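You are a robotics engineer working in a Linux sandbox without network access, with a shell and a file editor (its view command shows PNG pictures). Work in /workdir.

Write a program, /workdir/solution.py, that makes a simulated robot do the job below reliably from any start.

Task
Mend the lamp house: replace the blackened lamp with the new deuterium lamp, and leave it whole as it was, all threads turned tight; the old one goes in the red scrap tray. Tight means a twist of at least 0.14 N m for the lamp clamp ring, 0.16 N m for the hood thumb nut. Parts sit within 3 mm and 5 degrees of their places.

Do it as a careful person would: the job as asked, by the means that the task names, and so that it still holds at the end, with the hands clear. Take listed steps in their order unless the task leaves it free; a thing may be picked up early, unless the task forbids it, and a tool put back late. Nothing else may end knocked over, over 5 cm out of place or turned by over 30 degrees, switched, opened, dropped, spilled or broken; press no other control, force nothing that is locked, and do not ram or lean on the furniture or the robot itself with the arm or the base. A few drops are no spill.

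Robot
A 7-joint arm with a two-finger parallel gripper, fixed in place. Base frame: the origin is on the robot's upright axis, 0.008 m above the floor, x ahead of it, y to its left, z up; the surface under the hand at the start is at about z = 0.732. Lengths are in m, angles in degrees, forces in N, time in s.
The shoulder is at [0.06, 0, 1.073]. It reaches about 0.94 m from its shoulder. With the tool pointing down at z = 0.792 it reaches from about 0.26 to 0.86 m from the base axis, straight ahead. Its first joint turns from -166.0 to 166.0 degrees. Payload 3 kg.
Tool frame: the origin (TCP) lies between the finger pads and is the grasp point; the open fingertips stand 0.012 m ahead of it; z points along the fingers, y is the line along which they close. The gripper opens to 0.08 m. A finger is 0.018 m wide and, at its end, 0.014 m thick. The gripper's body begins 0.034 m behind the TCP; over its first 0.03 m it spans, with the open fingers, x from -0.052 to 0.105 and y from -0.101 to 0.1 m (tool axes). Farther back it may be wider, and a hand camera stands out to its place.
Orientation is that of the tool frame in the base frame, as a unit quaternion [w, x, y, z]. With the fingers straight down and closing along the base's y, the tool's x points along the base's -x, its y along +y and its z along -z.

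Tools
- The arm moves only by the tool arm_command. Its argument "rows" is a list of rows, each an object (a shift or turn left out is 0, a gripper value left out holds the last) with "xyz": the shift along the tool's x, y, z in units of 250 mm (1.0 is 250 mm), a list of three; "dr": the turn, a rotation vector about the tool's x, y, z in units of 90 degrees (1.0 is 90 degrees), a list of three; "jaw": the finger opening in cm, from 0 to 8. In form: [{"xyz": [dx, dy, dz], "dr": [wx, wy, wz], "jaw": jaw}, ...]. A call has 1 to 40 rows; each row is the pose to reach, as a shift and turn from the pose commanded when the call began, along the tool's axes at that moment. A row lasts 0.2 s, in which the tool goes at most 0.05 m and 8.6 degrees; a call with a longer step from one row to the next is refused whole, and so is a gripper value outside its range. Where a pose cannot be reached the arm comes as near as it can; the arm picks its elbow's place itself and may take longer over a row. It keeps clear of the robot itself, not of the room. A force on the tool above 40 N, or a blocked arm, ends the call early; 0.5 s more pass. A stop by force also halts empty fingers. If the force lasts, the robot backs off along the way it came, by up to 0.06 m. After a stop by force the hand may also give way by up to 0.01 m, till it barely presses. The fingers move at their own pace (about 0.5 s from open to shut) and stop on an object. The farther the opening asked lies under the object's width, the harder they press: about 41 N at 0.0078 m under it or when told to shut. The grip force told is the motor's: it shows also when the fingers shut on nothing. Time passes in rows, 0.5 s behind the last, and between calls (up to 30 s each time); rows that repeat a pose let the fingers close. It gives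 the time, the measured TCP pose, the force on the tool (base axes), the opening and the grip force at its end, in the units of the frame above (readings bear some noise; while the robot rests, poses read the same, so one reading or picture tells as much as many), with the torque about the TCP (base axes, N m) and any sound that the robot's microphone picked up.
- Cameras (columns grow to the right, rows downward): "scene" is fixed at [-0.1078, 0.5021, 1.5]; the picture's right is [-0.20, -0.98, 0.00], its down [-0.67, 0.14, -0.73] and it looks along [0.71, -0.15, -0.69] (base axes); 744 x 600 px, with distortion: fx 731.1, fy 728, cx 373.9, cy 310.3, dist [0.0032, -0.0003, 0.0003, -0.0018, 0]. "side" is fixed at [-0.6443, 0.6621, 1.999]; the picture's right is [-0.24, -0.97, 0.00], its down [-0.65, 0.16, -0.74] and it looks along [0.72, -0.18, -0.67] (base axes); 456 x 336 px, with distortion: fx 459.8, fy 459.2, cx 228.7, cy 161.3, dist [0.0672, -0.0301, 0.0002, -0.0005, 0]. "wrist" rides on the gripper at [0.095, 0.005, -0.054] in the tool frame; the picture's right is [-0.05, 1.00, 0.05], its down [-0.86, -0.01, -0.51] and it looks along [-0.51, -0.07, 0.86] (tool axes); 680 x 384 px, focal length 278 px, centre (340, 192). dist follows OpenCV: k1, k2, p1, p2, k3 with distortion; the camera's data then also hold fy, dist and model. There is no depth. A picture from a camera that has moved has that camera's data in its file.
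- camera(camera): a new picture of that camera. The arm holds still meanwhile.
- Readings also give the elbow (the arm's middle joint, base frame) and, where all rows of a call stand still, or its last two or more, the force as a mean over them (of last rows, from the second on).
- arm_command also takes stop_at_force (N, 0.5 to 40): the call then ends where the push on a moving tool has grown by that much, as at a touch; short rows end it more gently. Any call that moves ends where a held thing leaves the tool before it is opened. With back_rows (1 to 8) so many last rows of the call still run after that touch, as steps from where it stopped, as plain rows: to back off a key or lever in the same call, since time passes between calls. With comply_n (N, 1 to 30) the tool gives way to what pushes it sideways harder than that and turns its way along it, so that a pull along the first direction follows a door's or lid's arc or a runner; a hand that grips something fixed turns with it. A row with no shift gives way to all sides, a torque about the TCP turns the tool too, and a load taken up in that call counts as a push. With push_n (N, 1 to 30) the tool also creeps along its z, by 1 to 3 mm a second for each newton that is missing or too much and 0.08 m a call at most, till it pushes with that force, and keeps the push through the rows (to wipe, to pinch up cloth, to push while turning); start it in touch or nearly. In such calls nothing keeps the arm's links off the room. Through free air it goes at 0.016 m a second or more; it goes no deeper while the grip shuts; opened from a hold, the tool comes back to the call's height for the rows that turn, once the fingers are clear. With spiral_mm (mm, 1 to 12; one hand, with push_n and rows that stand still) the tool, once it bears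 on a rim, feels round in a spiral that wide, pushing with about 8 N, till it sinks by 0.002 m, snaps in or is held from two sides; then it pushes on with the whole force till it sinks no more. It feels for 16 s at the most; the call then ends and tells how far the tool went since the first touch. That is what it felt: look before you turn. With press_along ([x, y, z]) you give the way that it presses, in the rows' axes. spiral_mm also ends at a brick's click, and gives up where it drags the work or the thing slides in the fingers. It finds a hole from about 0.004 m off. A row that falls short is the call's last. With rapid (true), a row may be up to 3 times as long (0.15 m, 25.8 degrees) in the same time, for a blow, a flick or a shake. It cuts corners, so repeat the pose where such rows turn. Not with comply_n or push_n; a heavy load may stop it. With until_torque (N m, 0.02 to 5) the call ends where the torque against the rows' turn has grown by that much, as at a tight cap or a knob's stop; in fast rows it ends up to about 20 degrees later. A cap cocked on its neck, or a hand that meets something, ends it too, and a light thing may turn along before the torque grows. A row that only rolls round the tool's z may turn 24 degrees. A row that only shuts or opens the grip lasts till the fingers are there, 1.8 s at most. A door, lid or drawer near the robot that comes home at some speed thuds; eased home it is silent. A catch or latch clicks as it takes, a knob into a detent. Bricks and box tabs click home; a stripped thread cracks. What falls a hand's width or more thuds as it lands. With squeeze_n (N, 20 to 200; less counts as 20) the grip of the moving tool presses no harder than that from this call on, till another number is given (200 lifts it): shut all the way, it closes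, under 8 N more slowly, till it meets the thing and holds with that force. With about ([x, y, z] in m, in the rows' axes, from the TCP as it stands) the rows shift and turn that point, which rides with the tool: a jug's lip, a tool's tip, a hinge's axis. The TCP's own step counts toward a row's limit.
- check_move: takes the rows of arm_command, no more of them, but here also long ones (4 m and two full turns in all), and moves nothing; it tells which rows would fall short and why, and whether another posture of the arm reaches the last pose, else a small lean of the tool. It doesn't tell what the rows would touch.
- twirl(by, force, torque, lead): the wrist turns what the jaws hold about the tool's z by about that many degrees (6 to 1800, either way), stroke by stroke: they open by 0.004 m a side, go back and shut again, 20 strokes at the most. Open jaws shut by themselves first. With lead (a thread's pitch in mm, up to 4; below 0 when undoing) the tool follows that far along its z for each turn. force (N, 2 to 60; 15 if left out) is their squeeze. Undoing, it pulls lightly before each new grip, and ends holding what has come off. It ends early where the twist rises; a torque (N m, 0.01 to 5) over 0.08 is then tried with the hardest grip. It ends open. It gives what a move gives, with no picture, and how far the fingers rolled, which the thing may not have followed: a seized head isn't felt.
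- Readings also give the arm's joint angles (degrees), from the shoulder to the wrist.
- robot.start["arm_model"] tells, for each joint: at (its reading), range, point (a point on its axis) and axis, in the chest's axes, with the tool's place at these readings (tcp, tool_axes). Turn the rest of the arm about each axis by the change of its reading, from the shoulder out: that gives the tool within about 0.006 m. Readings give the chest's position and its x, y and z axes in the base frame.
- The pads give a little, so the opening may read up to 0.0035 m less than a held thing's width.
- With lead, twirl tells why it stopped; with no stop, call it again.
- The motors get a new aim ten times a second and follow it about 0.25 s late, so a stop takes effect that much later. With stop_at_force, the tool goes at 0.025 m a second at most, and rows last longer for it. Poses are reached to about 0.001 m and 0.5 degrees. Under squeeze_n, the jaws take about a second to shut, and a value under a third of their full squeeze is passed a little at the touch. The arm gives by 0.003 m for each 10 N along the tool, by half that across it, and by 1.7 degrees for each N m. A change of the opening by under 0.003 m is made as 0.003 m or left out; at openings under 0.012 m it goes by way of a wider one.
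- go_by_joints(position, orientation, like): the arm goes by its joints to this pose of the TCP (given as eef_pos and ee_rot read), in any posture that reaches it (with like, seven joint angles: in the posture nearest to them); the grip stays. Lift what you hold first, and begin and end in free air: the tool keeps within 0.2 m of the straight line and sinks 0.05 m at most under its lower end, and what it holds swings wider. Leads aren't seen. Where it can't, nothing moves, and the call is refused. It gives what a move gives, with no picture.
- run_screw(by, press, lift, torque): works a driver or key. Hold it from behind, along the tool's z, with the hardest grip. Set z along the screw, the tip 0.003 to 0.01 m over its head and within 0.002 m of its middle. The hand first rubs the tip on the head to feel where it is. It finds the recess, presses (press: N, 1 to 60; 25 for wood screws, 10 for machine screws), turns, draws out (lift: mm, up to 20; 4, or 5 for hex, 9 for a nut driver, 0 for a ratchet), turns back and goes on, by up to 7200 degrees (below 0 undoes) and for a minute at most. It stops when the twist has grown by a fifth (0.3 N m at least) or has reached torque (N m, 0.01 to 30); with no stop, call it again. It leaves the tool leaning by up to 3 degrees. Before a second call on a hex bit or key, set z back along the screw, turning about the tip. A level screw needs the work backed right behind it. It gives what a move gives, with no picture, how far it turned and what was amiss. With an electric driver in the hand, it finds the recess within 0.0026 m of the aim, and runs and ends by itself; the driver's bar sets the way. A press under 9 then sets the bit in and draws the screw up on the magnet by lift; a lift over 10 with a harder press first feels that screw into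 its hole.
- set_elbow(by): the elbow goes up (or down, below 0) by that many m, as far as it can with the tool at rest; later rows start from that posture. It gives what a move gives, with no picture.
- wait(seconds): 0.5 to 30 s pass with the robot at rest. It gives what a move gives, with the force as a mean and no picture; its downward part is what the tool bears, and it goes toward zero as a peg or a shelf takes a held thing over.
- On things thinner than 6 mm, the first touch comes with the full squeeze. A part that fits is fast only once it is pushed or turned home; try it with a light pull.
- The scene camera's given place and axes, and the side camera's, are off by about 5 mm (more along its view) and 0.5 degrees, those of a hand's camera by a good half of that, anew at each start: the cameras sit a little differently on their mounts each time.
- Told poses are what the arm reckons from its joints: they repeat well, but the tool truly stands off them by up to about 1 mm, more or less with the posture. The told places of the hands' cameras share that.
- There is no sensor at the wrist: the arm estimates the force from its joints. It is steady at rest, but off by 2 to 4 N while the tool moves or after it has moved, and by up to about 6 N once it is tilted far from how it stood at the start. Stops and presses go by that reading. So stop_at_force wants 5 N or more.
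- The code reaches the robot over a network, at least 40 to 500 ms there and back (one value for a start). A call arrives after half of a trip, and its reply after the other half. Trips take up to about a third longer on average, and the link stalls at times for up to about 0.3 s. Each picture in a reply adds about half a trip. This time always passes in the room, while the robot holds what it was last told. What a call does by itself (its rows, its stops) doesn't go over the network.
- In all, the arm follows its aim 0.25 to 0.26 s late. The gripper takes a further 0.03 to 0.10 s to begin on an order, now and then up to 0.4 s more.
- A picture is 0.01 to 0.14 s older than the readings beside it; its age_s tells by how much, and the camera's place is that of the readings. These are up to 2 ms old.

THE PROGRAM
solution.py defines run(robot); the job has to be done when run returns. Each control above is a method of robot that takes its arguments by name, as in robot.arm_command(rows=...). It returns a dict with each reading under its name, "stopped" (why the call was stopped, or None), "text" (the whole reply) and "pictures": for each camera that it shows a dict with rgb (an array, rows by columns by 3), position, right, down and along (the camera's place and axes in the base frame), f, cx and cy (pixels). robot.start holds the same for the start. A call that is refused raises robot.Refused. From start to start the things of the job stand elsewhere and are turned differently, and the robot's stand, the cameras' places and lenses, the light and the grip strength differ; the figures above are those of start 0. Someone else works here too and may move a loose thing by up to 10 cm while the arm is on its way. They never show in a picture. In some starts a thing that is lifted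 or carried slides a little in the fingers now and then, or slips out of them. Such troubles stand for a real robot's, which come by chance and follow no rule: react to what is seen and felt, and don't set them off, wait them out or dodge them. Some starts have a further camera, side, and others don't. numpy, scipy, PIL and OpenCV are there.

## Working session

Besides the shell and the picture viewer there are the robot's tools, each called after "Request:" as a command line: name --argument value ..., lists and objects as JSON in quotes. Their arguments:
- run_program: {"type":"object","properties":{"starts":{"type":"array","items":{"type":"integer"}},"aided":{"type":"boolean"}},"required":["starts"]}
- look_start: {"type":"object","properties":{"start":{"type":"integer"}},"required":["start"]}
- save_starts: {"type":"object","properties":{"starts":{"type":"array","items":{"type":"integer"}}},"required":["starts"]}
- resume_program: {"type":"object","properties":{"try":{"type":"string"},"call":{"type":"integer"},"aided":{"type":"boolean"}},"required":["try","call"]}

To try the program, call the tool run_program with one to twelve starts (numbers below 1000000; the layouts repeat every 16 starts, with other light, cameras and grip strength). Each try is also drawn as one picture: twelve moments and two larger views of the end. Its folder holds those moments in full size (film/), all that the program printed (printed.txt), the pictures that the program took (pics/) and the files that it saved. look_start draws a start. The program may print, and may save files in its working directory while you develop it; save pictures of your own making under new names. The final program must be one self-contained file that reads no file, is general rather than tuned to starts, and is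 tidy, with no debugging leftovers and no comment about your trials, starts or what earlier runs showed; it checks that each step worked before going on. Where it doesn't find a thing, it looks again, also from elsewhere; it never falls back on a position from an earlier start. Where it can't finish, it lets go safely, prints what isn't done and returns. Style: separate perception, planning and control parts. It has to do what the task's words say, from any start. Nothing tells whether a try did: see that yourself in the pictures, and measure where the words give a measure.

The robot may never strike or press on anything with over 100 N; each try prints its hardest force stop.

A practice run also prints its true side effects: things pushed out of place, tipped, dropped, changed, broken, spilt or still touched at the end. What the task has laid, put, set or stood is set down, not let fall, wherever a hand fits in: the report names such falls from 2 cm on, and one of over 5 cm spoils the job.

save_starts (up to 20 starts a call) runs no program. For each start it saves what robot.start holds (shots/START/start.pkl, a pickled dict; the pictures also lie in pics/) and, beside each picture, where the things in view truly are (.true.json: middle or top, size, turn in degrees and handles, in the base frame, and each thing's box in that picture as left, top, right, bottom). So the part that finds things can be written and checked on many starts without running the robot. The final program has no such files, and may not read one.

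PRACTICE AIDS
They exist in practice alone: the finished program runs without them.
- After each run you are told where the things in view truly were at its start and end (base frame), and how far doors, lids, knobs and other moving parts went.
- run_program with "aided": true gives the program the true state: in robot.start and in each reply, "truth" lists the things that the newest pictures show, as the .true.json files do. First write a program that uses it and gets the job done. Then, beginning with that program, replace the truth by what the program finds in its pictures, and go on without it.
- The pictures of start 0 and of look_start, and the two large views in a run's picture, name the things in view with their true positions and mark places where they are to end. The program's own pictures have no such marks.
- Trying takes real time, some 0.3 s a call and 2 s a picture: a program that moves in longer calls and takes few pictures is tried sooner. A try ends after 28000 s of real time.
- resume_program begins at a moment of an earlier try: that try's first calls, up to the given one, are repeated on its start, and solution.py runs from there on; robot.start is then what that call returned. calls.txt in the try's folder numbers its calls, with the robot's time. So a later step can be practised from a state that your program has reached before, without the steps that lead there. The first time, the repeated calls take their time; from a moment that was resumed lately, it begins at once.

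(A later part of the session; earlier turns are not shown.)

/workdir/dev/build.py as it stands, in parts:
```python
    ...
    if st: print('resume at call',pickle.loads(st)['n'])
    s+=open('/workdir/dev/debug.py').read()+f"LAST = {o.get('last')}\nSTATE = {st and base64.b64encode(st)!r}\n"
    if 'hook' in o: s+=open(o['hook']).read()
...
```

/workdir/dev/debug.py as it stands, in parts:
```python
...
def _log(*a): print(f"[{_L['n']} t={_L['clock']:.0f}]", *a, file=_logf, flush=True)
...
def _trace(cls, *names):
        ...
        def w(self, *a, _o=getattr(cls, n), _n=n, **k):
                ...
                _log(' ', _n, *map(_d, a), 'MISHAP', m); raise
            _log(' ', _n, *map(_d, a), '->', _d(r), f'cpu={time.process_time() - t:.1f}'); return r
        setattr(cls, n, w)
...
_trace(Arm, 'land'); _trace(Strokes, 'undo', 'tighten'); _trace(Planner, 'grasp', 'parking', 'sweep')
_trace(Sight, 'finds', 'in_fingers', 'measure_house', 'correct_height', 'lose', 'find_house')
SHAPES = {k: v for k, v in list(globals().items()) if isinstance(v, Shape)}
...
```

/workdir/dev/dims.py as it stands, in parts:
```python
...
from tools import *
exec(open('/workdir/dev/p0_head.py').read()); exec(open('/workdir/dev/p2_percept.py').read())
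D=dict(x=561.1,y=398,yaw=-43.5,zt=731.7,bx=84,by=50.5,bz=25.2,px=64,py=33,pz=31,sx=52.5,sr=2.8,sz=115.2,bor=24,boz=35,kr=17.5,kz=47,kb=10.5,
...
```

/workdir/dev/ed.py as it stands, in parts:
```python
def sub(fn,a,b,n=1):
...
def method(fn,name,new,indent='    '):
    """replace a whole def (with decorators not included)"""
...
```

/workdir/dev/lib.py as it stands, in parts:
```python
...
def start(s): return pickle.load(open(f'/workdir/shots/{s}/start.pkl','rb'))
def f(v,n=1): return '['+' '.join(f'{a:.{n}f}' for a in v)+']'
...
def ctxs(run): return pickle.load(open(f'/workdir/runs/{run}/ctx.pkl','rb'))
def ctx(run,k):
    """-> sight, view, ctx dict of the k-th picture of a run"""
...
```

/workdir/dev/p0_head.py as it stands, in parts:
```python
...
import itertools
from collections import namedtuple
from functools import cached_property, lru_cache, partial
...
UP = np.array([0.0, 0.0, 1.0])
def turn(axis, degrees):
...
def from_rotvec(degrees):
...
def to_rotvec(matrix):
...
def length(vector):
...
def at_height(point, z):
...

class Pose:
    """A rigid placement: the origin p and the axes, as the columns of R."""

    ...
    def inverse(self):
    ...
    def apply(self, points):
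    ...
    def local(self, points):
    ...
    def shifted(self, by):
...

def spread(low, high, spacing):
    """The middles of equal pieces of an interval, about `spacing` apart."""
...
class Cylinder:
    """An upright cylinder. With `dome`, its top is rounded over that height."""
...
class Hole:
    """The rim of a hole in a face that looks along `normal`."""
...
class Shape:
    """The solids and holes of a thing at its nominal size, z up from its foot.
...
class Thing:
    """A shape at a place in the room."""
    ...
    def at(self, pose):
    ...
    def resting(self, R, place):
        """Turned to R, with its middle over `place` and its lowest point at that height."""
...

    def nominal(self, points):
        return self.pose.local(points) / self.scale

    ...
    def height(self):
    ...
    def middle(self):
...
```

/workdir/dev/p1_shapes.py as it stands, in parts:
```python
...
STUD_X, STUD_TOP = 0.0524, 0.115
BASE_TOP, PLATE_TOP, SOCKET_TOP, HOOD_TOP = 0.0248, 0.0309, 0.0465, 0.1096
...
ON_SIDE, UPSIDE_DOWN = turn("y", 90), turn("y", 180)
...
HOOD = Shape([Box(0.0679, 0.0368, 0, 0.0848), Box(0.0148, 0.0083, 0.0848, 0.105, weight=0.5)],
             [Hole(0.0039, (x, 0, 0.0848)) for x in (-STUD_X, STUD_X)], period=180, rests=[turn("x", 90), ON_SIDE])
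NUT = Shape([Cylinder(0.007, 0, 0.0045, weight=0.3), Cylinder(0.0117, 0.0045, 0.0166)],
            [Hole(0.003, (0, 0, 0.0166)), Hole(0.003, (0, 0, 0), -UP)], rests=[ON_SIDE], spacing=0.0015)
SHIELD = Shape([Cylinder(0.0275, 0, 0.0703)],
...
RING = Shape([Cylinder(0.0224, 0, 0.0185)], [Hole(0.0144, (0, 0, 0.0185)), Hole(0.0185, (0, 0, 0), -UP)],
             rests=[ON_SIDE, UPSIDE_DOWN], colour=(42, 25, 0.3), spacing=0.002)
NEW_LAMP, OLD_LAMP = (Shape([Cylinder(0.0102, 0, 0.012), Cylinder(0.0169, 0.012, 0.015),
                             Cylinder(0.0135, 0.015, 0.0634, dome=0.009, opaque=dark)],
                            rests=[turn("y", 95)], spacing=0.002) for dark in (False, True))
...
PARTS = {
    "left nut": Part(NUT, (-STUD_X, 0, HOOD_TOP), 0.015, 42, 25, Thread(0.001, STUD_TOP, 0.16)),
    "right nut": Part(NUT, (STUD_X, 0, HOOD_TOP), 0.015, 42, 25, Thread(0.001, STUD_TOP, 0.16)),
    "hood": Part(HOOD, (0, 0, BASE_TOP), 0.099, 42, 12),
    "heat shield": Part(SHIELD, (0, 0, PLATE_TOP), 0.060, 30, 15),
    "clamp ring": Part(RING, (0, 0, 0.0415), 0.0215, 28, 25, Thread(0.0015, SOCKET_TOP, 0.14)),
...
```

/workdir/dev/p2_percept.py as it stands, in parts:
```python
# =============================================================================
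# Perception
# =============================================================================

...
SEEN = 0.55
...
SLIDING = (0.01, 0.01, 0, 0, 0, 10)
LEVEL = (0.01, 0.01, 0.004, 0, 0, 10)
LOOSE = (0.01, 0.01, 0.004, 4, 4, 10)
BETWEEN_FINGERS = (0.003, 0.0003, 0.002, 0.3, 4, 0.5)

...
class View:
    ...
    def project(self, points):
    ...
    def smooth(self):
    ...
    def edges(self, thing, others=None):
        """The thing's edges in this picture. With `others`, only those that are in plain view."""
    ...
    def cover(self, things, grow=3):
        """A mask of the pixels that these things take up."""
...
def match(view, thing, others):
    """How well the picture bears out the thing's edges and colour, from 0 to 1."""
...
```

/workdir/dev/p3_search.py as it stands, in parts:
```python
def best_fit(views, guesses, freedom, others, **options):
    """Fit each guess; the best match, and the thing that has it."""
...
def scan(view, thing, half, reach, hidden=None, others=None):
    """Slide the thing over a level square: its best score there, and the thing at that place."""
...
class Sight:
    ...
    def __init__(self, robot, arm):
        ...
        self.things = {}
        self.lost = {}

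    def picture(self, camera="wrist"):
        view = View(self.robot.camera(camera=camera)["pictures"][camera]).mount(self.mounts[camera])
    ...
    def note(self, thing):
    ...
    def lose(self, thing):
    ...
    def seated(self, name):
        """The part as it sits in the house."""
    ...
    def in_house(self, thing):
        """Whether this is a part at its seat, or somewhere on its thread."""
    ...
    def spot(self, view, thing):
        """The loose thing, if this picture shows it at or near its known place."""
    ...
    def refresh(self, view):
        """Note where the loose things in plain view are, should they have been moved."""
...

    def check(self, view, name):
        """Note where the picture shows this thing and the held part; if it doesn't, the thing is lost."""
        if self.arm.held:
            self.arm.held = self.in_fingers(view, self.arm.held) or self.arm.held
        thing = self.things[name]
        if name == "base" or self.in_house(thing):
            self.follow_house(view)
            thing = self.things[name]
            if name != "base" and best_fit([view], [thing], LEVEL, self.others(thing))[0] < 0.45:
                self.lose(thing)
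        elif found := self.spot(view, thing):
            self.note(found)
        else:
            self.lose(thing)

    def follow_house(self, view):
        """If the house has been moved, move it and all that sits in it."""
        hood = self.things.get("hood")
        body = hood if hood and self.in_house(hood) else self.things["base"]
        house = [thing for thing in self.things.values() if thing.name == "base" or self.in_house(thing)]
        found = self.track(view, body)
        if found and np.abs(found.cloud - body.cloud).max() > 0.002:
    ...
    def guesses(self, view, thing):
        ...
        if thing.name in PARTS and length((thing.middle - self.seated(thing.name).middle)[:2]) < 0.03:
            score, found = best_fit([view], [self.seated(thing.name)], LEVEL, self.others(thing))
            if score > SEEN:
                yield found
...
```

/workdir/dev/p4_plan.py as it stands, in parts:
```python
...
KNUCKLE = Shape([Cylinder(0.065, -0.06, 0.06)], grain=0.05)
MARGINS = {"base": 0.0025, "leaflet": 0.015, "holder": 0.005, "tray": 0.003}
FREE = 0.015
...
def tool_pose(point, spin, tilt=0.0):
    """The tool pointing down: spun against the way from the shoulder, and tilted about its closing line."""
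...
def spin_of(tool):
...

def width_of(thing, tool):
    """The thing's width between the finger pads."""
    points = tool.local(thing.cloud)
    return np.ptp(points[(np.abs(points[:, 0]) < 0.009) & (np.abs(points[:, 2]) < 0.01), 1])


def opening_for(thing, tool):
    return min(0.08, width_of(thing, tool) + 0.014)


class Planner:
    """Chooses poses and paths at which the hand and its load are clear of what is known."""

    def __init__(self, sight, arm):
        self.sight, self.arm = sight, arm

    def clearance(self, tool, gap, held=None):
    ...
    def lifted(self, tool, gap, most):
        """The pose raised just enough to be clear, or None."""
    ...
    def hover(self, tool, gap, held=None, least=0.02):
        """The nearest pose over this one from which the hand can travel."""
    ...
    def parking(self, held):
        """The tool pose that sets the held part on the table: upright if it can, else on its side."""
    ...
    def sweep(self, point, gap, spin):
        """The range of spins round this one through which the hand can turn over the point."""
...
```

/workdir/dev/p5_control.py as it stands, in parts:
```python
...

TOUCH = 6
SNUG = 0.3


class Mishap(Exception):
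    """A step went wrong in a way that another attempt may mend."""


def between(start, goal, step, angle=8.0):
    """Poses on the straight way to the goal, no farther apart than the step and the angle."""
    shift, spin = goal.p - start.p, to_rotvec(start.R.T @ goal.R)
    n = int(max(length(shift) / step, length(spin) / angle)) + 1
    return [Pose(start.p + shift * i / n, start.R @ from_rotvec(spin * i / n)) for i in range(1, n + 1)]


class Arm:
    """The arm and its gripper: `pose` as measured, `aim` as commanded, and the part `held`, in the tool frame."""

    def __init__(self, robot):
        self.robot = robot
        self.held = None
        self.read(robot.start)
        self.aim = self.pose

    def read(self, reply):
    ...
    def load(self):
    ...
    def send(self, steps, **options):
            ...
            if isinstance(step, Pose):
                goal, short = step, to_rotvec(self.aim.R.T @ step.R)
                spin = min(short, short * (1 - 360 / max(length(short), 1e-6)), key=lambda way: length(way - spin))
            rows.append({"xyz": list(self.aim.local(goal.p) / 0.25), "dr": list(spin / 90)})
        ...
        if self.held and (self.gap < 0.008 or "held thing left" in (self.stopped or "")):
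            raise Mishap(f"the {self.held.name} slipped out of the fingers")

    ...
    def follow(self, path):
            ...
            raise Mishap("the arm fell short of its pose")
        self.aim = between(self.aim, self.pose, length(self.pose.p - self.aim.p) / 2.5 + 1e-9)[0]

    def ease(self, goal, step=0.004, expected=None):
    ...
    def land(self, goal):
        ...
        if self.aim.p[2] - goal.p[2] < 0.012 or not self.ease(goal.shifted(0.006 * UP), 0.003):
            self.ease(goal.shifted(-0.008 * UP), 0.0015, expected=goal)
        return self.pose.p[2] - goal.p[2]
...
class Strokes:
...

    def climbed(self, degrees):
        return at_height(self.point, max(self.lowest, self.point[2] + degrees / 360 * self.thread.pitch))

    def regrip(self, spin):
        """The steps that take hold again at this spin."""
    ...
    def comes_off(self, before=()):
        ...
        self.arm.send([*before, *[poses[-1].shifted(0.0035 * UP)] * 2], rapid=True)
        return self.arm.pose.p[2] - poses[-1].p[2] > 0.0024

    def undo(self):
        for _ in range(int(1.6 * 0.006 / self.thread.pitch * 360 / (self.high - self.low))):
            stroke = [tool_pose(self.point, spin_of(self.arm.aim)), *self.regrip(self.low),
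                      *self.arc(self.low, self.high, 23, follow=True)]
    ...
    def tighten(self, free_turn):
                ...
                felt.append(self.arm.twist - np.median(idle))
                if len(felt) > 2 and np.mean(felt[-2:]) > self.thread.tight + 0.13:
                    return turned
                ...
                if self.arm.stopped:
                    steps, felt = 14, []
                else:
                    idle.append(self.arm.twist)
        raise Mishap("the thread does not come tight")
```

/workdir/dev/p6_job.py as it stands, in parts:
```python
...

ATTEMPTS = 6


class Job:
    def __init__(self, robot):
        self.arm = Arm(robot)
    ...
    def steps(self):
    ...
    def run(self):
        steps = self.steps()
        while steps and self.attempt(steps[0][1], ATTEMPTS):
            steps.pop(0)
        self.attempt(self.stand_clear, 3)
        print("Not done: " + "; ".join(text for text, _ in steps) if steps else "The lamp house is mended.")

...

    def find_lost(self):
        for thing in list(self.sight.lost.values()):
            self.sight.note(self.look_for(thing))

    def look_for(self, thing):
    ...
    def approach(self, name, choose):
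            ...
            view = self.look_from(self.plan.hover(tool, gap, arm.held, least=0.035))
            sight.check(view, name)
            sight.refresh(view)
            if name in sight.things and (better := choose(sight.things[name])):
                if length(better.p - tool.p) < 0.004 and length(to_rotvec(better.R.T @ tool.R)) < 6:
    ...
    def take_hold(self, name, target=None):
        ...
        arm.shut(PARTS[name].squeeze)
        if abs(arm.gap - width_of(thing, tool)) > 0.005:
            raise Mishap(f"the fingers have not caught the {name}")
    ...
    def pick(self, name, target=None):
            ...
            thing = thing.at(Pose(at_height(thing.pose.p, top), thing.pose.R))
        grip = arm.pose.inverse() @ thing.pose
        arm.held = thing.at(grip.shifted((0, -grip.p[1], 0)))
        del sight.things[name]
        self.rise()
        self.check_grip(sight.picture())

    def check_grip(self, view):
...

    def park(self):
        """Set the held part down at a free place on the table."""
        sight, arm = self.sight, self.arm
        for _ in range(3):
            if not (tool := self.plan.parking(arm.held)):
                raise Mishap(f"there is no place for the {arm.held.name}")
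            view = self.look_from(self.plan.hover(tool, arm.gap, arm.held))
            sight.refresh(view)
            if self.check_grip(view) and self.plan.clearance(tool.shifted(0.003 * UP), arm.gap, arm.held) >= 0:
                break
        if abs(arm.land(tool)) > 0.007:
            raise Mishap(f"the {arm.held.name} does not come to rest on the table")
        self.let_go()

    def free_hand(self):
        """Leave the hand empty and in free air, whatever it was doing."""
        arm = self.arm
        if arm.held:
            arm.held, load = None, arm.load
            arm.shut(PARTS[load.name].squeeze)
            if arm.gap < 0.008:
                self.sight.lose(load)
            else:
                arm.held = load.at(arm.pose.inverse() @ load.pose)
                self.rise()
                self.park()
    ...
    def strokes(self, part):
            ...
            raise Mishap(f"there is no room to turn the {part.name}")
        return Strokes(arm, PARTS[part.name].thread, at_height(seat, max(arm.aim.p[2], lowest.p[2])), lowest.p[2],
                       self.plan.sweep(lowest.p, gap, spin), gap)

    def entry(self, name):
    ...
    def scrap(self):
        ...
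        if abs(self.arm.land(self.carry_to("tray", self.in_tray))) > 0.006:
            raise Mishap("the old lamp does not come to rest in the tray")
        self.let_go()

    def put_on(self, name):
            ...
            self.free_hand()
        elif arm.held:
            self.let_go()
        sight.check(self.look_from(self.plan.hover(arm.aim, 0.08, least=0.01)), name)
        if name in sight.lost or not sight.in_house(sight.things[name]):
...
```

View /tmp/a.png

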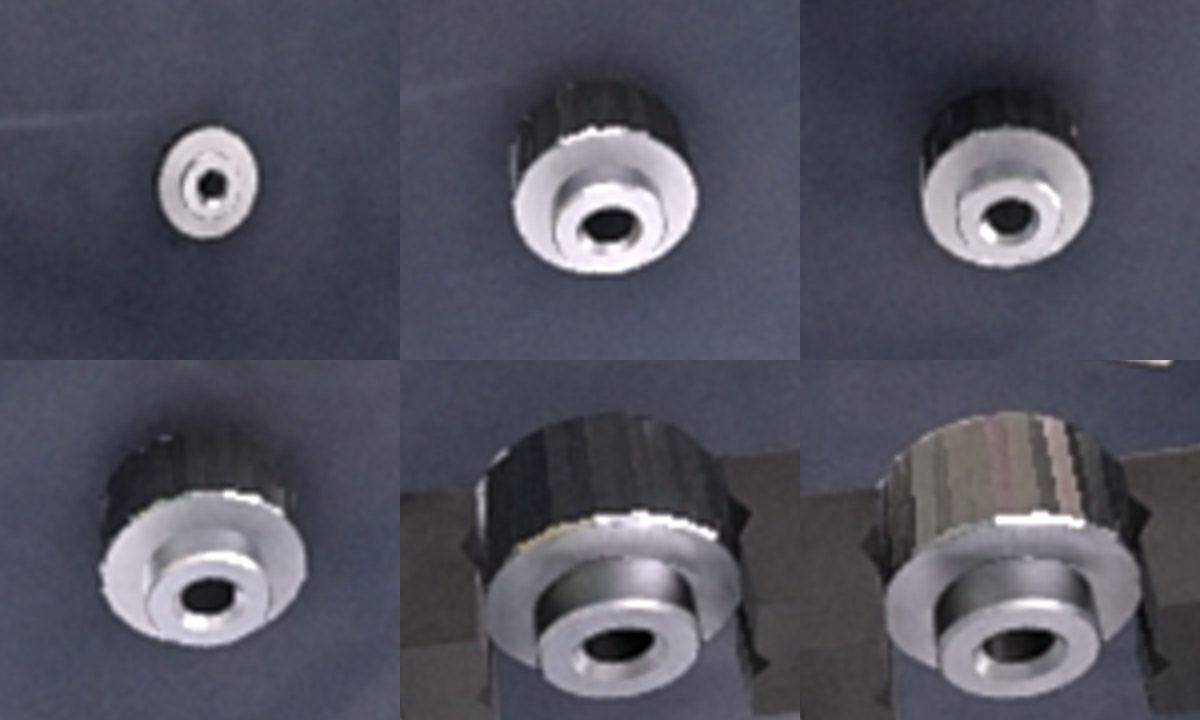

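```bash
cd /workdir && for r in 6 5; do echo "== $r"; grep -B9 -A1 " tighten " runs/016_start$r/log.txt | sed -E 's/.*\. ([0-9]+) .*spin=([-0-9]+).*Mz=([-0-9.]+) gap=([0-9.]+) g=[0-9.]+ (stopped)?.*/(\1 \2° \3 \5)/; s/.*tighten/T/; s/cpu=.*//' | tr '\n' ' ' | sed 's/--/\n/g'; echo; grep "fit track.*\(base\|hood\)\|STEP\|land " runs/016_start$r/log.txt | sed -E 's/.*fit track //; s/\[-?0.0 -?0.0 (-?[0-9.]+)\]$/\1°/; s/.*STEP ([0-9]+).*/\nS\1/; s/.*land.*-> ([-0-9.]+).*/land \1/' | tr '\n' ' ' | sed 's/ S/\nS/g' | cut -c1-200; done
```

```text
== 6
(5 173° -0.16 ) (2 141° -0.15 ) (5 173° -0.19 ) (2 141° -0.1 ) (5 173° -0.22 ) (2 158° -0.17 stopped) (1 156° 0.13 ) (1 153° 0.03 ) (1 150° 0.33 ) T 1151.5144 -> 949.2904  (1 149° -0.2 ) 
 (17 209° -0.12 ) (39 -97° -0.08 ) (17 209° -0.19 ) (39 -97° -0.23 ) (17 210° -0.15 ) (39 35° -0.22 stopped) (1 33° 0.18 ) (1 30° 0.27 ) (1 27° 0.16 ) T 2014.0554 -> 2325.0746  (1 26° -0.27 ) 
 (14 -96° -0.22 ) (17 210° -0.25 ) (14 -96° -0.03 ) (17 210° -0.19 ) (39 46° -0.43 stopped) (1 44° -0.02 ) (1 41° 0.05 ) (1 38° -0.06 ) (1 35° 0.28 ) T 2382.5829 -> 2317.9628  (1 34° -0.11 ) 

S0 
S1 0.95 hood d=[0.1 0.1 0.0] -0.0° land 0.0017 
S2 0.88 hood d=[-0.7 0.6 0.0] -0.0° land 0.0021 
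S3 0.91 hood d=[-0.1 0.0 0.0] 0.3° land 0.0007 
S4 0.80 base d=[0.5 -0.4 0.0] 0.2° land 0.0019 
S5 0.86 base d=[-0.1 0.7 0.0] 0.2° land 0.0023 
S6 0.85 base d=[0.3 0.2 0.0] 0.3° land 0.0003 
S7 0.88 base d=[-0.0 0.6 0.0] 0.3° land 0.0010 0.84 base d=[0.2 0.3 0.0] 0.3° 
S8 0.84 base d=[-0.3 0.0 0.0] 0.2° land -0.0001 0.89 base d=[0.2 -0.3 0.0] -0.0° 
S9 0.86 base d=[0.5 -0.7 0.0] 0.6° land 0.0022 0.85 base d=[0.3 -0.5 0.0] 0.3° 
S10 0.93 hood d=[0.5 -0.5 0.0] 0.0° 0.61 base d=[1.6 -0.7 0.0] 0.1° land 0.0005 0.90 hood d=[0.6 -0.6 0.0] -0.1° 
S11 0.89 hood d=[0.5 -0.5 0.0] 0.0° land 0.0006 0.87 hood d=[1.1 -2.0 0.0] -0.6° 
S12 0.93 hood d=[0.9 -0.1 0.0] 0.2° 0.95 hood d=[1.0 -0.1 0.0] 0.2° land 0.0015 0.87 hood d=[0.2 0.5 0.0] 0.5° 
S13 
== 5
(5 159° -0.12 ) (2 125° -0.02 ) (5 159° -0.09 ) (2 125° -0.03 ) (5 159° -0.15 ) (2 141° -0.04 stopped) (1 138° 0.09 ) (1 136° 0.32 ) (1 133° 0.44 ) T 1125.0258 -> 911.3507  (1 132° -0.22 ) 
 (17 210° -0.06 ) (39 -97° -0.08 ) (17 210° -0.17 ) (39 -96° -0.08 ) (17 210° -0.11 ) (39 173° -0.28 stopped) (1 171° 0.19 ) (1 168° 0.28 ) (1 165° 0.2 ) T 1372.5476 -> 1881.8282  (1 164° -0.1 ) 
 (17 209° -0.08 ) (39 -97° -0.01 ) (17 210° -0.11 ) (39 -97° -0.1 ) (17 209° -0.22 ) (39 195° -0.33 stopped) (1 193° 0.17 ) (1 190° 0.23 ) (1 187° 0.35 ) T 1498.1761 -> 1859.4965  (1 186° -0.06 ) 

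S0 
S1 0.95 hood d=[-0.1 -0.5 0.0] 0.0° 
S1 0.92 hood d=[0.8 -0.2 0.0] -0.1° land 0.0011 
S2 0.90 hood d=[-0.2 1.0 0.0] 0.4° land 0.0013 
S3 0.88 hood d=[-0.1 0.6 0.0] 0.5° land 0.0002 
S4 0.82 base d=[-0.4 -0.2 0.0] 0.5° land 0.0012 
S5 0.87 base d=[-0.4 0.9 0.0] 0.6° 
S5 0.87 base d=[0.7 -0.3 0.0] 0.8° 
S5 0.85 base d=[0.5 0.5 0.0] 1.2° land 0.0016 
S6 0.84 base d=[-0.2 -0.4 0.0] -0.1° land 0.0007 
S7 0.87 base d=[-0.2 -0.3 0.0] -0.0° land 0.0006 0.88 base d=[-0.2 -0.4 0.0] -0.1° 
S8 0.88 base d=[-0.5 -0.8 0.0] -0.2° land -0.0003 0.87 base d=[-0.6 0.3 0.0] -0.4° 
S9 0.89 base d=[-0.5 0.1 0.0] -0.3° land 0.0011 0.84 base d=[-0.4 0.3 0.0] -0.3° 
S10 0.95 hood d=[0.4 -0.2 0.0] 0.0° 
S10 0.96 hood d=[-0.2 -0.1 0.0] 0.0° 0.61 base d=[-0.0 0.1 0.0] -0.6° land 0.0004 0.95 hood d=[-0.1 0.6 0.0] -0.1° 
S11 0.87 hood d=[-0.4 0.8 0.0] 0.1° land -0.0003 land -0.0003 land -0.0005 0.88 hood d=[-0.3 -0.4 0.0] 0.1° 
S12 
S12 0.95 hood d=[-0.3 -1.1 0.0] 0.1° land -0.0045 land -0.0047 land -0.0062 land -0.0063 land -0.0066 land -0.0063 land -0.0066 land -0.0057 land -0.0058 land -0.0056 land -0.0058 land -0.0055 land -0
S12 
S12 0.92 hood d=[1.0 0.4 0.0] 2.4° land -0.0009 0.92 hood d=[0.6 1.0 0.0] 0.3° 
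S13 
```

```bash
cd /workdir && cat > /tmp/t8.py <<'EOF'
exec(open('/workdir/dev/lib.py').read())
ims=[]
for run,k in [('016_start6',23),('016_start6',26),('016_start5',29),('016_start5',33),('016_start6',17),('016_start6',30),('016_start6',38),('016_start5',54)]:
    S,v,c=ctx(run,k); tool=v.hand.pose; h=S.arm.held; t=h.at(tool@h.pose)
    sc,t=best_fit([v],[t],(0.0001,0.0003,0.003,0,0,0),[],axes=tool.R)
    print(h.name,round(sc,2),f((tool.local(t.pose.p)-h.pose.p)*1e3))
    ims.append(draw(v,[t],S=2,crop=(255,184,425,384)))
grid(ims,4)
EOF
python3 /tmp/t8.py
```

```text
old lamp 0.85 [-0.0 -0.1 -1.9]
new lamp 0.7 [0.0 0.2 -1.5]
old lamp 0.89 [-0.1 0.1 -0.6]
new lamp 0.72 [0.1 -0.0 -1.3]
heat shield 0.66 [-0.0 0.1 0.6]
clamp ring 0.94 [-0.1 -0.0 -0.2]
hood 0.93 [-0.4 0.1 0.2]
right nut 0.76 [-0.0 -0.3 -0.5]
```

View /tmp/a.png

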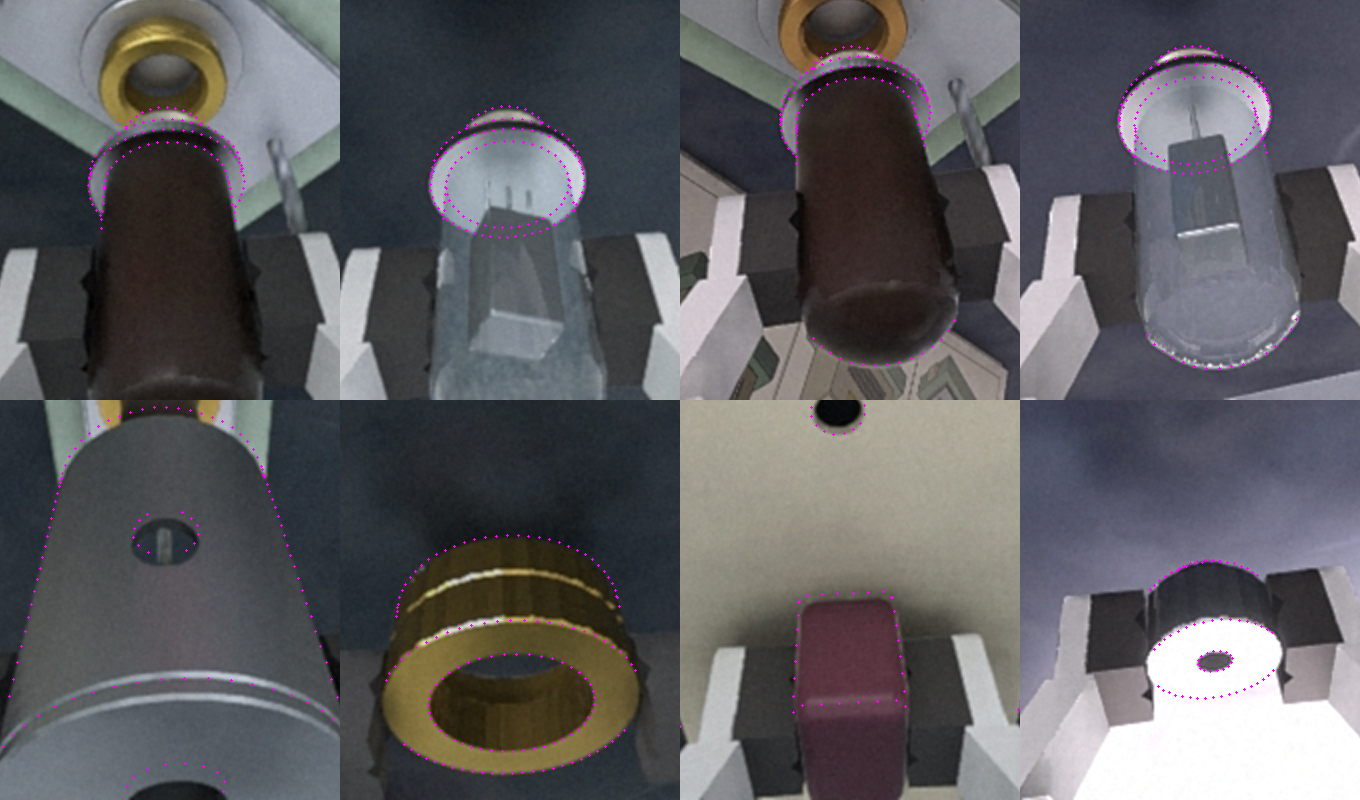

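```bash
cd /workdir && cat > /tmp/e.py <<'EOF'
exec(open('/workdir/dev/ed.py').read())
# ---- geometry
sub('p0_head.py','from collections import namedtuple','from collections import Counter, namedtuple')
sub('p0_head.py','''class Pose:
''','''def swing(a, b):
    """The shortest turn that takes direction a to direction b."""
    return Rotation.align_vectors([b], [a])[0].as_matrix()


class Pose:
''')
sub('p0_head.py','''    def nominal(self, points):
''','''    def settled(self, level):
        """In the nearest posture in which it can rest on a surface at this height."""
        axis = self.pose.R[:, 2]
        if self.shape is HOOD:
            downs = [self.pose.R @ R[2] * side for R in self.shape.rests for side in (-1, 1)] + [axis]
        else:
            aside = np.cross(np.cross(axis, UP + 1e-6), axis)
            downs = [axis * R[2, 2] + aside / length(aside) * length(R[2, :2]) for R in self.shape.rests] + [axis]
        upright = swing(max(downs, key=lambda line: line[2]), UP)
        return self.resting(upright @ self.pose.R, at_height(self.middle, level))

    def turned_like(self, other):
        """Of the poses that look the same, the one that is nearest to the other's."""
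        poses = [self.pose @ Pose(R=turn("z", yaw)) for yaw in range(0, 360, self.shape.period or 360)]
        return self.at(max(poses, key=lambda pose: np.trace(pose.R.T @ other.pose.R)))

    def nominal(self, points):
'''.replace('downs','ups'))
sub('p1_shapes.py','''NUT = Shape([Cylinder(0.007, 0, 0.0045, weight=0.3), Cylinder(0.0117, 0.0045, 0.0166)],
            [Hole(0.003, (0, 0, 0.0166)), Hole(0.003, (0, 0, 0), -UP)], rests=[ON_SIDE], spacing=0.0015)''','''NUT = Shape([Cylinder(0.0069, 0, 0.0045), Cylinder(0.0117, 0.0045, 0.0166)],
            [Hole(0.003, (0, 0, 0.0166)), Hole(0.003, (0, 0, 0.0001), -UP)], rests=[ON_SIDE, UPSIDE_DOWN], spacing=0.0015)
STUD_END = Shape([Cylinder(0.0028, 0, STUD_TOP - HOOD_TOP)], spacing=0.0007)''')
# ---- perception
sub('p2_percept.py','BETWEEN_FINGERS = (','ALONG_FINGERS = (0.0001, 0.0003, 0.003, 0, 0, 0.1)\nBETWEEN_FINGERS = (')
sub('p3_search.py','''        self.lost = {}
''','''        self.lost = {}
        self.grip = None
''')
method('p3_search.py','check','''
    def check(self, view, name):
        """Note where the picture shows this thing; if it doesn't, the thing is lost."""
        thing = self.things[name]
        if name == "base" or self.in_house(thing):
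            if not self.follow_house(view):
                raise Moved("the lamp house is not seen in its place")
            if name == "base":
                return
            score, found = self.on_seat([view], name)
            found = self.things[name] if score > 0.45 else None
        else:
            found = self.spot(view, thing)
        self.note(found) if found else self.lose(thing)

    def on_seat(self, views, name):
        """The match and the place of a part that is in the house, or anywhere on its thread."""
        part = self.seated(name)
        guesses = [part.at(part.pose.shifted(rise * UP)) for rise in ((0, 0.003, 0.006) if PARTS[name].thread else (0,))]
        return best_fit(views, guesses, LEVEL, self.others(part))
''')
method('p3_search.py','follow_house','''
    def follow_house(self, view, afar=False):
        """Keep the house and all that sits in it where the picture shows it; whether it does."""
        hood = self.things.get("hood")
        body = hood if hood and self.in_house(hood) else self.things["base"]
        house = [thing for thing in self.things.values() if thing.name == "base" or self.in_house(thing)]
        loose = [thing for thing in self.others(body) if thing not in house]
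        guesses = [body.at(body.pose @ Pose(R=turn("z", yaw))) for yaw in (range(-40, 41, 8) if afar else (0,))]
        guesses = [body, *(scan(view, guess, 0.13 if afar else 0.02, 4 if afar else 2,
                                others=None if afar else self.others(body))[1] for guess in guesses)]
        fits = []
        for guess in guesses:
            motion = guess.pose @ body.pose.inverse()
            moved = [thing.at(motion @ thing.pose) for thing in house]
            fits.append(best_fit([view], [guess], SLIDING, loose + moved, reaches=(8, 6) * afar + (5, 4, 3, 2, 2)))
        score, found = max(fits, key=lambda find: find[0])
        if score < (0.7 if afar else 0.5):
            return False
        if np.abs(found.cloud - body.cloud).max() < 0.002:
            found.pose = part_way(body.pose, found.pose, max(0, score - 0.6))
        motion = found.pose @ body.pose.inverse()
        for thing in house:
            self.note(thing.at(motion @ thing.pose))
        return True

    def aim_at_stud(self, view, name):
        """The hood has play, so place the base by this nut, or by the end of its stud."""
        mark = self.seated(name)
        if name not in self.things:
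            mark = Thing("base", STUD_END, mark.pose, mark.scale)
        others = self.others(mark)
        score, found = best_fit([view], [mark, scan(view, mark, 0.003, 1, others=others)[1]], SLIDING, others,
                                reaches=(3, 2, 2))
        if score > 0.7 and length(found.pose.p - mark.pose.p) < 0.003:
            base = self.things["base"]
            base.pose = base.pose.shifted(0.7 * (found.pose.p - mark.pose.p))
''')
sub('p3_search.py','''            score, found = best_fit([view], [self.seated(thing.name)], LEVEL, self.others(thing))
''','''            score, found = self.on_seat([view], thing.name)
''')
method('p3_search.py','in_fingers','''
    # The part in the hand

    def learn_grip(self, view):
        """Keep how the held part looks before it is lifted."""
        tool, held = view.hand.pose, self.arm.held
        score, shown = best_fit([view], [held.at(tool @ held.pose)], ALONG_FINGERS, self.others(held), axes=tool.R)
        self.grip = score, tool.inverse() @ shown.pose

    def follow_grip(self, view):
        """If the held part has slid in the fingers, note how it lies now; whether it has."""
        tool, held, (clear, before) = view.hand.pose, self.arm.held, self.grip
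        others = self.others(held)
        still = match(view, held.at(tool @ before), others)
        if still > 0.75 * clear:
            return False

        def best(slides, freedom):
            guesses = [held.at(tool @ Pose((x, 0, z), turn("y", angle)) @ before) for x, z, angle in slides]
            return best_fit([view], guesses, freedom, others, axes=tool.R, reaches=(7, 5, 3, 2, 2))

        straight = best([(0, z, 0) for z in np.arange(-0.003, 0.013, 0.003)], ALONG_FINGERS)
        askew = best(itertools.product((-0.004, 0, 0.004), (0, 0.004), (-10, 0, 10)), BETWEEN_FINGERS)
        score, found = askew if askew[0] > straight[0] + 0.2 and straight[0] < 0.75 * clear else straight
        if score < max(SEEN, still + 0.15):
            return False
        self.grip = score, tool.inverse() @ found.pose
        self.arm.held = held.at(self.grip[1] @ before.inverse() @ held.pose)
        return True
''')
sub('p0_head.py','''def spread(low''','''def part_way(start, goal, share):
    return Pose(start.p + share * (goal.p - start.p), start.R @ from_rotvec(share * to_rotvec(start.R.T @ goal.R)))


def spread(low''')
sub('p0_head.py','''
# =============================================================================
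# Geometry''','''

class Mishap(Exception):
    """A step went wrong in a way that another attempt may mend, up to `times` times."""

    times = 4


class Slip(Mishap):
    """The part that was held has left the fingers."""

    times = 15


class Moved(Mishap):
    """The lamp house has to be found anew."""


# =============================================================================
# Geometry''')
# ---- planning
sub('p4_plan.py','"tray": 0.003}','"tray": 0.003, "old lamp": 0.0015, "new lamp": 0.0015}')
method('p4_plan.py','width_of','''
def width_of(thing, tool):
    """The thing's width between the finger pads."""
    points = tool.local(thing.cloud)
    beside = np.maximum(np.abs(points[:, 0]) - 0.009, np.abs(points[:, 2]) - 0.01)
    return np.ptp(points[beside < max(0, beside.min() + 0.002), 1])


def gripped(thing, tool):
    """The thing in the tool frame, once the pads have squared it and drawn it to their middle."""
    pose = tool.inverse() @ thing.pose
    line = max(pose.R.T, key=lambda axis: abs(axis[1])) if thing.shape is HOOD else pose.R[:, 2]
    pose = Pose(R=swing(line, line * ((0, 1, 0) if abs(line[1]) > 0.7 else (1, 0, 1)))) @ pose
    pivot = pose.apply(UP * np.clip(pose.local(np.zeros(3))[2], 0, thing.height))
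    return thing.at(pose.shifted((0, -pivot[1], 0)))
''',indent='')
# ---- control
sub('p5_control.py','''class Mishap(Exception):
    """A step went wrong in a way that another attempt may mend."""


''','')
method('p5_control.py','between','''
def between(start, goal, step, angle=8.0):
    """Poses on the straight way to the goal, no farther apart than the step and the angle."""
    n = int(max(length(goal.p - start.p) / step, length(to_rotvec(start.R.T @ goal.R)) / angle)) + 1
    return [part_way(start, goal, i / n) for i in range(1, n + 1)]
''',indent='')
sub('p5_control.py','''                goal, short = step, to_rotvec(self.aim.R.T @ step.R)
''','''                goal = Pose(self.aim.p + np.round((step.p - self.aim.p) / RESOLUTION) * RESOLUTION, step.R)
                short = to_rotvec(self.aim.R.T @ step.R)
''')
sub('p5_control.py','TOUCH = 6\n','RESOLUTION = 0.0001\nTOUCH = 6\n')
sub('p5_control.py','''            raise Mishap(f"the {self.held.name} slipped''','''            raise Slip(f"the {self.held.name} slipped''')
sub('p5_control.py','''        self.aim = between(self.aim, self.pose, length(self.pose.p - self.aim.p) / 2.5 + 1e-9)[0]
''','''        self.aim = part_way(self.aim, self.pose, 0.15 if length(self.pose.p - self.aim.p) < 0.0015 else 0.7)
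''')
method('p5_control.py','arc','''
    def pose(self, spin, turned=0.0):
        """The tool at this spin, at the height that the thread has when it is turned on by so much."""
        return tool_pose(at_height(self.point, max(self.lowest, self.climbed(turned)[2])), spin)

    def arc(self, start, end, step, follow=False):
        """Poses from one spin to another. With `follow`, they climb with the thread."""
        spins = np.linspace(start, end, int(abs(end - start) / step) + 2)[1:]
        return [self.pose(spin, (spin - start) * follow) for spin in spins]
''')
method('p5_control.py','climbed','''
    def climbed(self, degrees):
        return self.point + degrees / 360 * self.thread.pitch * UP
''')
sub('p5_control.py','stroke = [tool_pose(self.point, spin_of(self.arm.aim)), *self.regrip(self.low),','stroke = [self.pose(spin_of(self.arm.aim)), *self.regrip(self.low),')
sub('p5_control.py','> 0.0024','> 0.002')
sub('p5_control.py','''                if len(felt) > 2 and np.mean(felt[-2:]) > self.thread.tight + 0.13:''','''                if sum(twist > self.thread.tight + 0.14 for twist in felt) >= 3:''')
sub('p5_control.py','''                    steps, felt = 14, []
                else:
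                    idle.append(self.arm.twist)
''','''                    steps = 24
                else:
                    idle.append(self.arm.twist)
                    felt.clear()
''')
# ---- job
sub('p6_job.py','''ATTEMPTS = 6


class Job:''','''
class Job:''')
method('p6_job.py','attempt','''
    def attempt(self, step):
        """Do the step, beginning it anew after each mishap; whether it got done."""
        troubles, trouble = Counter(), None
        while troubles[str(trouble)] < getattr(trouble, "times", 2):
            try:
                self.free_hand()
                if isinstance(trouble, Moved):
                    self.find_house_again()
                step()
                return True
            except Exception as error:
                trouble = error
                troubles[str(trouble)] += 1
                print(f"Trouble: {trouble}.")
        return False
''')
sub('p6_job.py','''        while steps and self.attempt(steps[0][1], ATTEMPTS):
            steps.pop(0)
        self.attempt(self.stand_clear, 3)
''','''        while steps and self.attempt(steps[0][1]):
            steps.pop(0)
        self.attempt(self.stand_clear)
''')
sub('p6_job.py','''    def find_lost(self):
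        for thing in list(self.sight.lost.values()):
            self.sight.note(self.look_for(thing))
''','''    def find_house_again(self):
        views = self.pictures_round(self.sight.things["base"].pose.p)
        if not any(self.sight.follow_house(view, afar=True) for view in views):
            raise Moved("the lamp house is nowhere to be seen")

    def find_lost(self):
        for thing in list(self.sight.lost.values()):
            self.sight.note(self.look_for(thing).turned_like(thing))
''')
sub('p6_job.py','''            sight.check(view, name)
            sight.refresh(view)
''','''            if arm.held:
                sight.follow_grip(view)
            sight.check(view, name)
            sight.refresh(view)
            part = arm.held if name == "base" else thing if sight.in_house(thing) else None
            if part and part.shape is NUT and name in sight.things:
                sight.aim_at_stud(view, part.name)
''')
sub('p6_job.py','''        grip = arm.pose.inverse() @ thing.pose
        arm.held = thing.at(grip.shifted((0, -grip.p[1], 0)))
        del sight.things[name]
        self.rise()
        self.check_grip(sight.picture())
''','''        arm.held = gripped(thing, arm.pose)
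        del sight.things[name]
        sight.learn_grip(sight.picture())
        self.rise()
        sight.follow_grip(sight.picture())
''')
method('p6_job.py','check_grip','')
method('p6_job.py','let_go','''
    def let_go(self, thing):
        """Leave the held part, which will then stand as given."""
        arm = self.arm
        self.sight.note(thing)
        arm.open(opening_for(arm.held, Pose()))
        self.rise()
        arm.open(0.08)
''')
method('p6_job.py','park','''
    def park(self):
        """Set the held part down at a free place on the table, or else on whatever is below."""
        sight, arm = self.sight, self.arm
        for _ in range(3):
            if not (tool := self.plan.parking(arm.held)):
                arm.land(arm.aim.shifted((sight.level - arm.load.bottom) * UP))
                return self.let_go(arm.load)
            view = self.look_from(self.plan.hover(tool, arm.gap, arm.held))
            sight.refresh(view)
            if not sight.follow_grip(view) and self.plan.clearance(tool.shifted(0.003 * UP), arm.gap, arm.held) >= 0:
                break
        if arm.land(tool) > 0.01:
            sight.table = sight.table[np.linalg.norm((sight.table - tool.p)[:, :2], axis=1) > 0.08]
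            raise Mishap(f"the {arm.held.name} does not come to rest on the table")
        self.let_go(arm.load.settled(sight.level))
''')
sub('p5_control.py','self.ease(goal.shifted(-0.008 * UP), 0.0015, expected=goal)','self.ease(goal.shifted(-0.012 * UP), 0.0015, expected=goal)')
sub('p6_job.py','''        return Strokes(arm, PARTS[part.name].thread, at_height(seat, max(arm.aim.p[2], lowest.p[2])), lowest.p[2],
                       self.plan.sweep(lowest.p, gap, spin), gap)
''','''        point = at_height(seat, part.pose.p[2] + PARTS[part.name].grip * part.scale)
        return Strokes(arm, PARTS[part.name].thread, point, lowest.p[2], self.plan.sweep(lowest.p, gap, spin), gap)
''')
sub('p6_job.py','''            raise Mishap("the old lamp does not come to rest in the tray")
        self.let_go()
''','''            raise Mishap("the old lamp does not come to rest in the tray")
        self.let_go(self.arm.load)
''')
sub('p6_job.py','''        elif arm.held:
            self.let_go()
''','''        elif arm.held:
            self.let_go(sight.seated(name).turned_like(part))
''')
sub('debug.py',"'finds', 'in_fingers',","'finds', 'follow_grip', 'follow_house',")
sub('debug.py','''            fn()
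''','''            try: fn()
            except Exception as e:
                if not isinstance(e, Mishap): print(traceback.format_exc()[-700:]); _log(traceback.format_exc())
                raise
''')
sub('debug.py',"'cpu={time.process_time() - t:.1f}')".replace("'cpu","f'cpu"),"f'cpu={time.process_time() - t:.1f}') if not (_n == 'follow_grip' and not r or _n == 'follow_house' and r) else 0")
EOF
python3 /tmp/e.py && python3 dev/build.py dev && cat > /tmp/t9.py <<'EOF'
exec(open('/workdir/dev/lib.py').read())
for run in ('016_start6','016_start5'):
  for k,c in enumerate(ctxs(run)):
    if c['held'] and 'nut' in c['held'][0] and c['pose'][0][2]>.89:
        S,v,c=ctx(run,k); name=c['held'][0]; b=S.things['base'].pose.p.copy(); ok=S.follow_house(v); b1=S.things['base'].pose.p.copy()
        mark=S.seated(name); mark=Thing('base',STUD_END,mark.pose,mark.scale); o=S.others(mark)
        sc,fd=best_fit([v],[mark,scan(v,mark,.003,1,others=o)[1]],SLIDING,o,reaches=(3,2,2))
        print(run,k,name,ok,f((b1-b)*1e3),round(sc,2),f((fd.pose.p-mark.pose.p)*1e3))
        p=v.project(mark.pose.p).astype(int); globals().setdefault('ims',[]).append(draw(v,[fd],S=6,crop=(p[0]-20,p[1]-15,p[0]+20,p[1]+25)))
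grid(ims,6)
S,v,c=ctx('016_start5',63)
for sh in (NUT,HOOD,NEW_LAMP,RING):
  for a in (0,20,70,110,170):
    t=Thing('x',sh,Pose((.5,0,.8),turn('z',30)@turn('x',a))).settled(.74); print(a,round(t.pose.tilt),round(t.bottom,4),end=' | ')
  print()
g=gripped(Thing('hood',HOOD,Pose((.5,.002,.74),turn('z',3))),tool_pose(np.array([.5,0,.839]),0)); print(g.pose.p,g.pose.R)
EOF
python3 /tmp/t9.py
```

```text
1875 lines
016_start6 8 left nut True [0.0 -0.0 0.0] 0.61 [0.3 -0.3 0.0]
016_start6 11 right nut True [-0.1 0.0 0.0] 0.67 [0.2 0.2 0.0]
016_start6 43 right nut True [0.1 -0.2 0.0] 0.64 [0.7 0.1 0.0]
016_start6 47 left nut True [0.3 -0.0 0.0] 0.53 [1.1 -0.0 0.0]
016_start6 48 left nut True [0.3 -0.0 0.0] 0.62 [0.8 -0.2 0.0]
016_start5 12 left nut True [-0.1 0.0 0.0] 0.71 [0.4 1.1 0.0]
016_start5 15 right nut True [-0.1 0.2 0.0] 0.72 [1.4 1.1 0.0]
016_start5 55 right nut True [-0.1 0.2 -0.0] 0.62 [1.0 -0.1 0.0]
016_start5 64 left nut True [-0.1 -0.4 -0.0] 0.65 [0.8 -1.1 0.0]
016_start5 74 left nut True [1.0 0.4 -0.0] 0.6 [0.7 0.1 0.0]
0 0 0.74 | 20 0 0.74 | 70 90 0.74 | 110 90 0.74 | 170 180 0.74 | 
0 0 0.74 | 20 0 0.74 | 70 90 0.74 | 110 90 0.74 | 170 90 0.74 | 
0 0 0.74 | 20 0 0.74 | 70 95 0.74 | 110 95 0.74 | 170 95 0.74 | 
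0 0 0.74 | 20 0 0.74 | 70 90 0.74 | 110 90 0.74 | 170 180 0.74 | 
[-0.00010467  0.          0.099     ] [[-1.00000000e+00 -4.77867013e-20  0.00000000e+00]
 [-2.19006535e-18  1.00000000e+00  0.00000000e+00]
 [ 0.00000000e+00  0.00000000e+00 -1.00000000e+00]]
```

View /tmp/a.png

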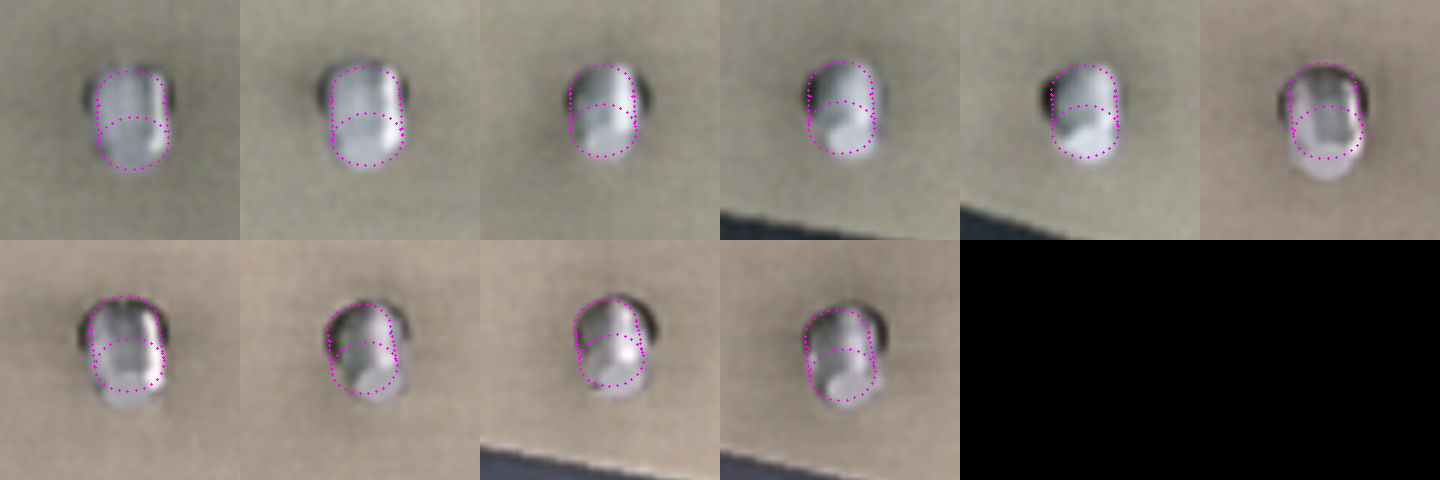

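```bash
cd /workdir && cat > /tmp/e.py <<'EOF'
exec(open('/workdir/dev/ed.py').read())
method('p3_search.py','aim_at_stud','')
sub('p1_shapes.py','STUD_END = Shape([Cylinder(0.0028, 0, STUD_TOP - HOOD_TOP)], spacing=0.0007)\n','')
sub('p6_job.py','''            part = arm.held if name == "base" else thing if sight.in_house(thing) else None
            if part and part.shape is NUT and name in sight.things:
                sight.aim_at_stud(view, part.name)
''','')
sub('p3_search.py','max(0, score - 0.6))','np.clip(3 * (score - 0.7), 0, 0.7))')
EOF
python3 /tmp/e.py; cat > /tmp/t10.py <<'EOF'
exec(open('/workdir/dev/lib.py').read())
def stats(v,t,others):
    glass=v.cover([Thing('g',Shape([Cylinder(0.009,0.028,0.056)]),t.pose,t.scale)],0)
    hid=v.cover([v.hand],2)
    band=v.cover([t],8)&~v.cover([t],3)&~hid; glass&=~hid
    if glass.sum()<10 or band.sum()<10: return None
    g,b=np.median(v.smooth[glass],0),np.median(v.smooth[band],0); tb=np.median(v.smooth[v.dark],0)
    return f"r={g.mean()/b.mean():.2f} red={(g[0]-g[2])/g.mean()-(tb[0]-tb[2])/tb.mean():.2f} {f(g,0)}"
for run in ('016_start6','016_start5','016_start16'):
  for name in ('old lamp','new lamp'):
    out=[]
    for k,c in enumerate(ctxs(run)):
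        if k<7: continue
        S,v,c=ctx(run,k); t=S.things.get(name)
        if t and v.edges(t,S.others(t)).share>.55 and match(v,t,S.others(t))>.4: out.append(f'{k}:{stats(v,t,[])}')
    print(run,name,*out[:9],sep=' ; ')
EOF
python3 /tmp/t10.py
```

```text
016_start6 ; old lamp ; 20:r=0.33 red=0.60 [47 41 33] ; 22:r=0.41 red=0.55 [43 36 33] ; 44:r=0.48 red=0.86 [39 24 21]
016_start6 ; new lamp ; 7:r=1.68 red=0.09 [83 93 99] ; 8:r=1.89 red=0.09 [79 87 94] ; 18:r=1.99 red=0.15 [96 102 108] ; 19:r=1.81 red=0.12 [71 77 82] ; 23:r=1.65 red=0.13 [76 83 88] ; 25:r=2.05 red=0.11 [104 115 123] ; 28:r=0.98 red=0.15 [115 128 133] ; 31:r=0.95 red=0.07 [104 115 122]
016_start5 ; old lamp ; 26:r=0.40 red=0.65 [48 38 30] ; 28:r=0.45 red=0.55 [53 42 39] ; 52:r=0.37 red=0.67 [47 30 30]
016_start5 ; new lamp ; 7:r=1.40 red=0.00 [104 108 121] ; 8:r=1.50 red=0.07 [113 116 129] ; 9:r=1.41 red=0.03 [100 103 115] ; 11:r=1.37 red=0.00 [106 109 122] ; 17:r=1.38 red=0.02 [102 106 119] ; 19:r=1.84 red=0.09 [98 100 110] ; 20:r=1.28 red=0.07 [103 106 118] ; 29:r=1.30 red=0.07 [108 111 125] ; 32:r=1.79 red=0.09 [117 119 133]
016_start16 ; old lamp ; 22:r=0.36 red=0.56 [40 37 31]
016_start16 ; new lamp ; 7:r=1.69 red=0.02 [75 85 99] ; 8:r=1.93 red=0.03 [71 81 93] ; 16:r=1.66 red=0.07 [74 82 93] ; 22:r=1.74 red=0.05 [72 80 92]
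```

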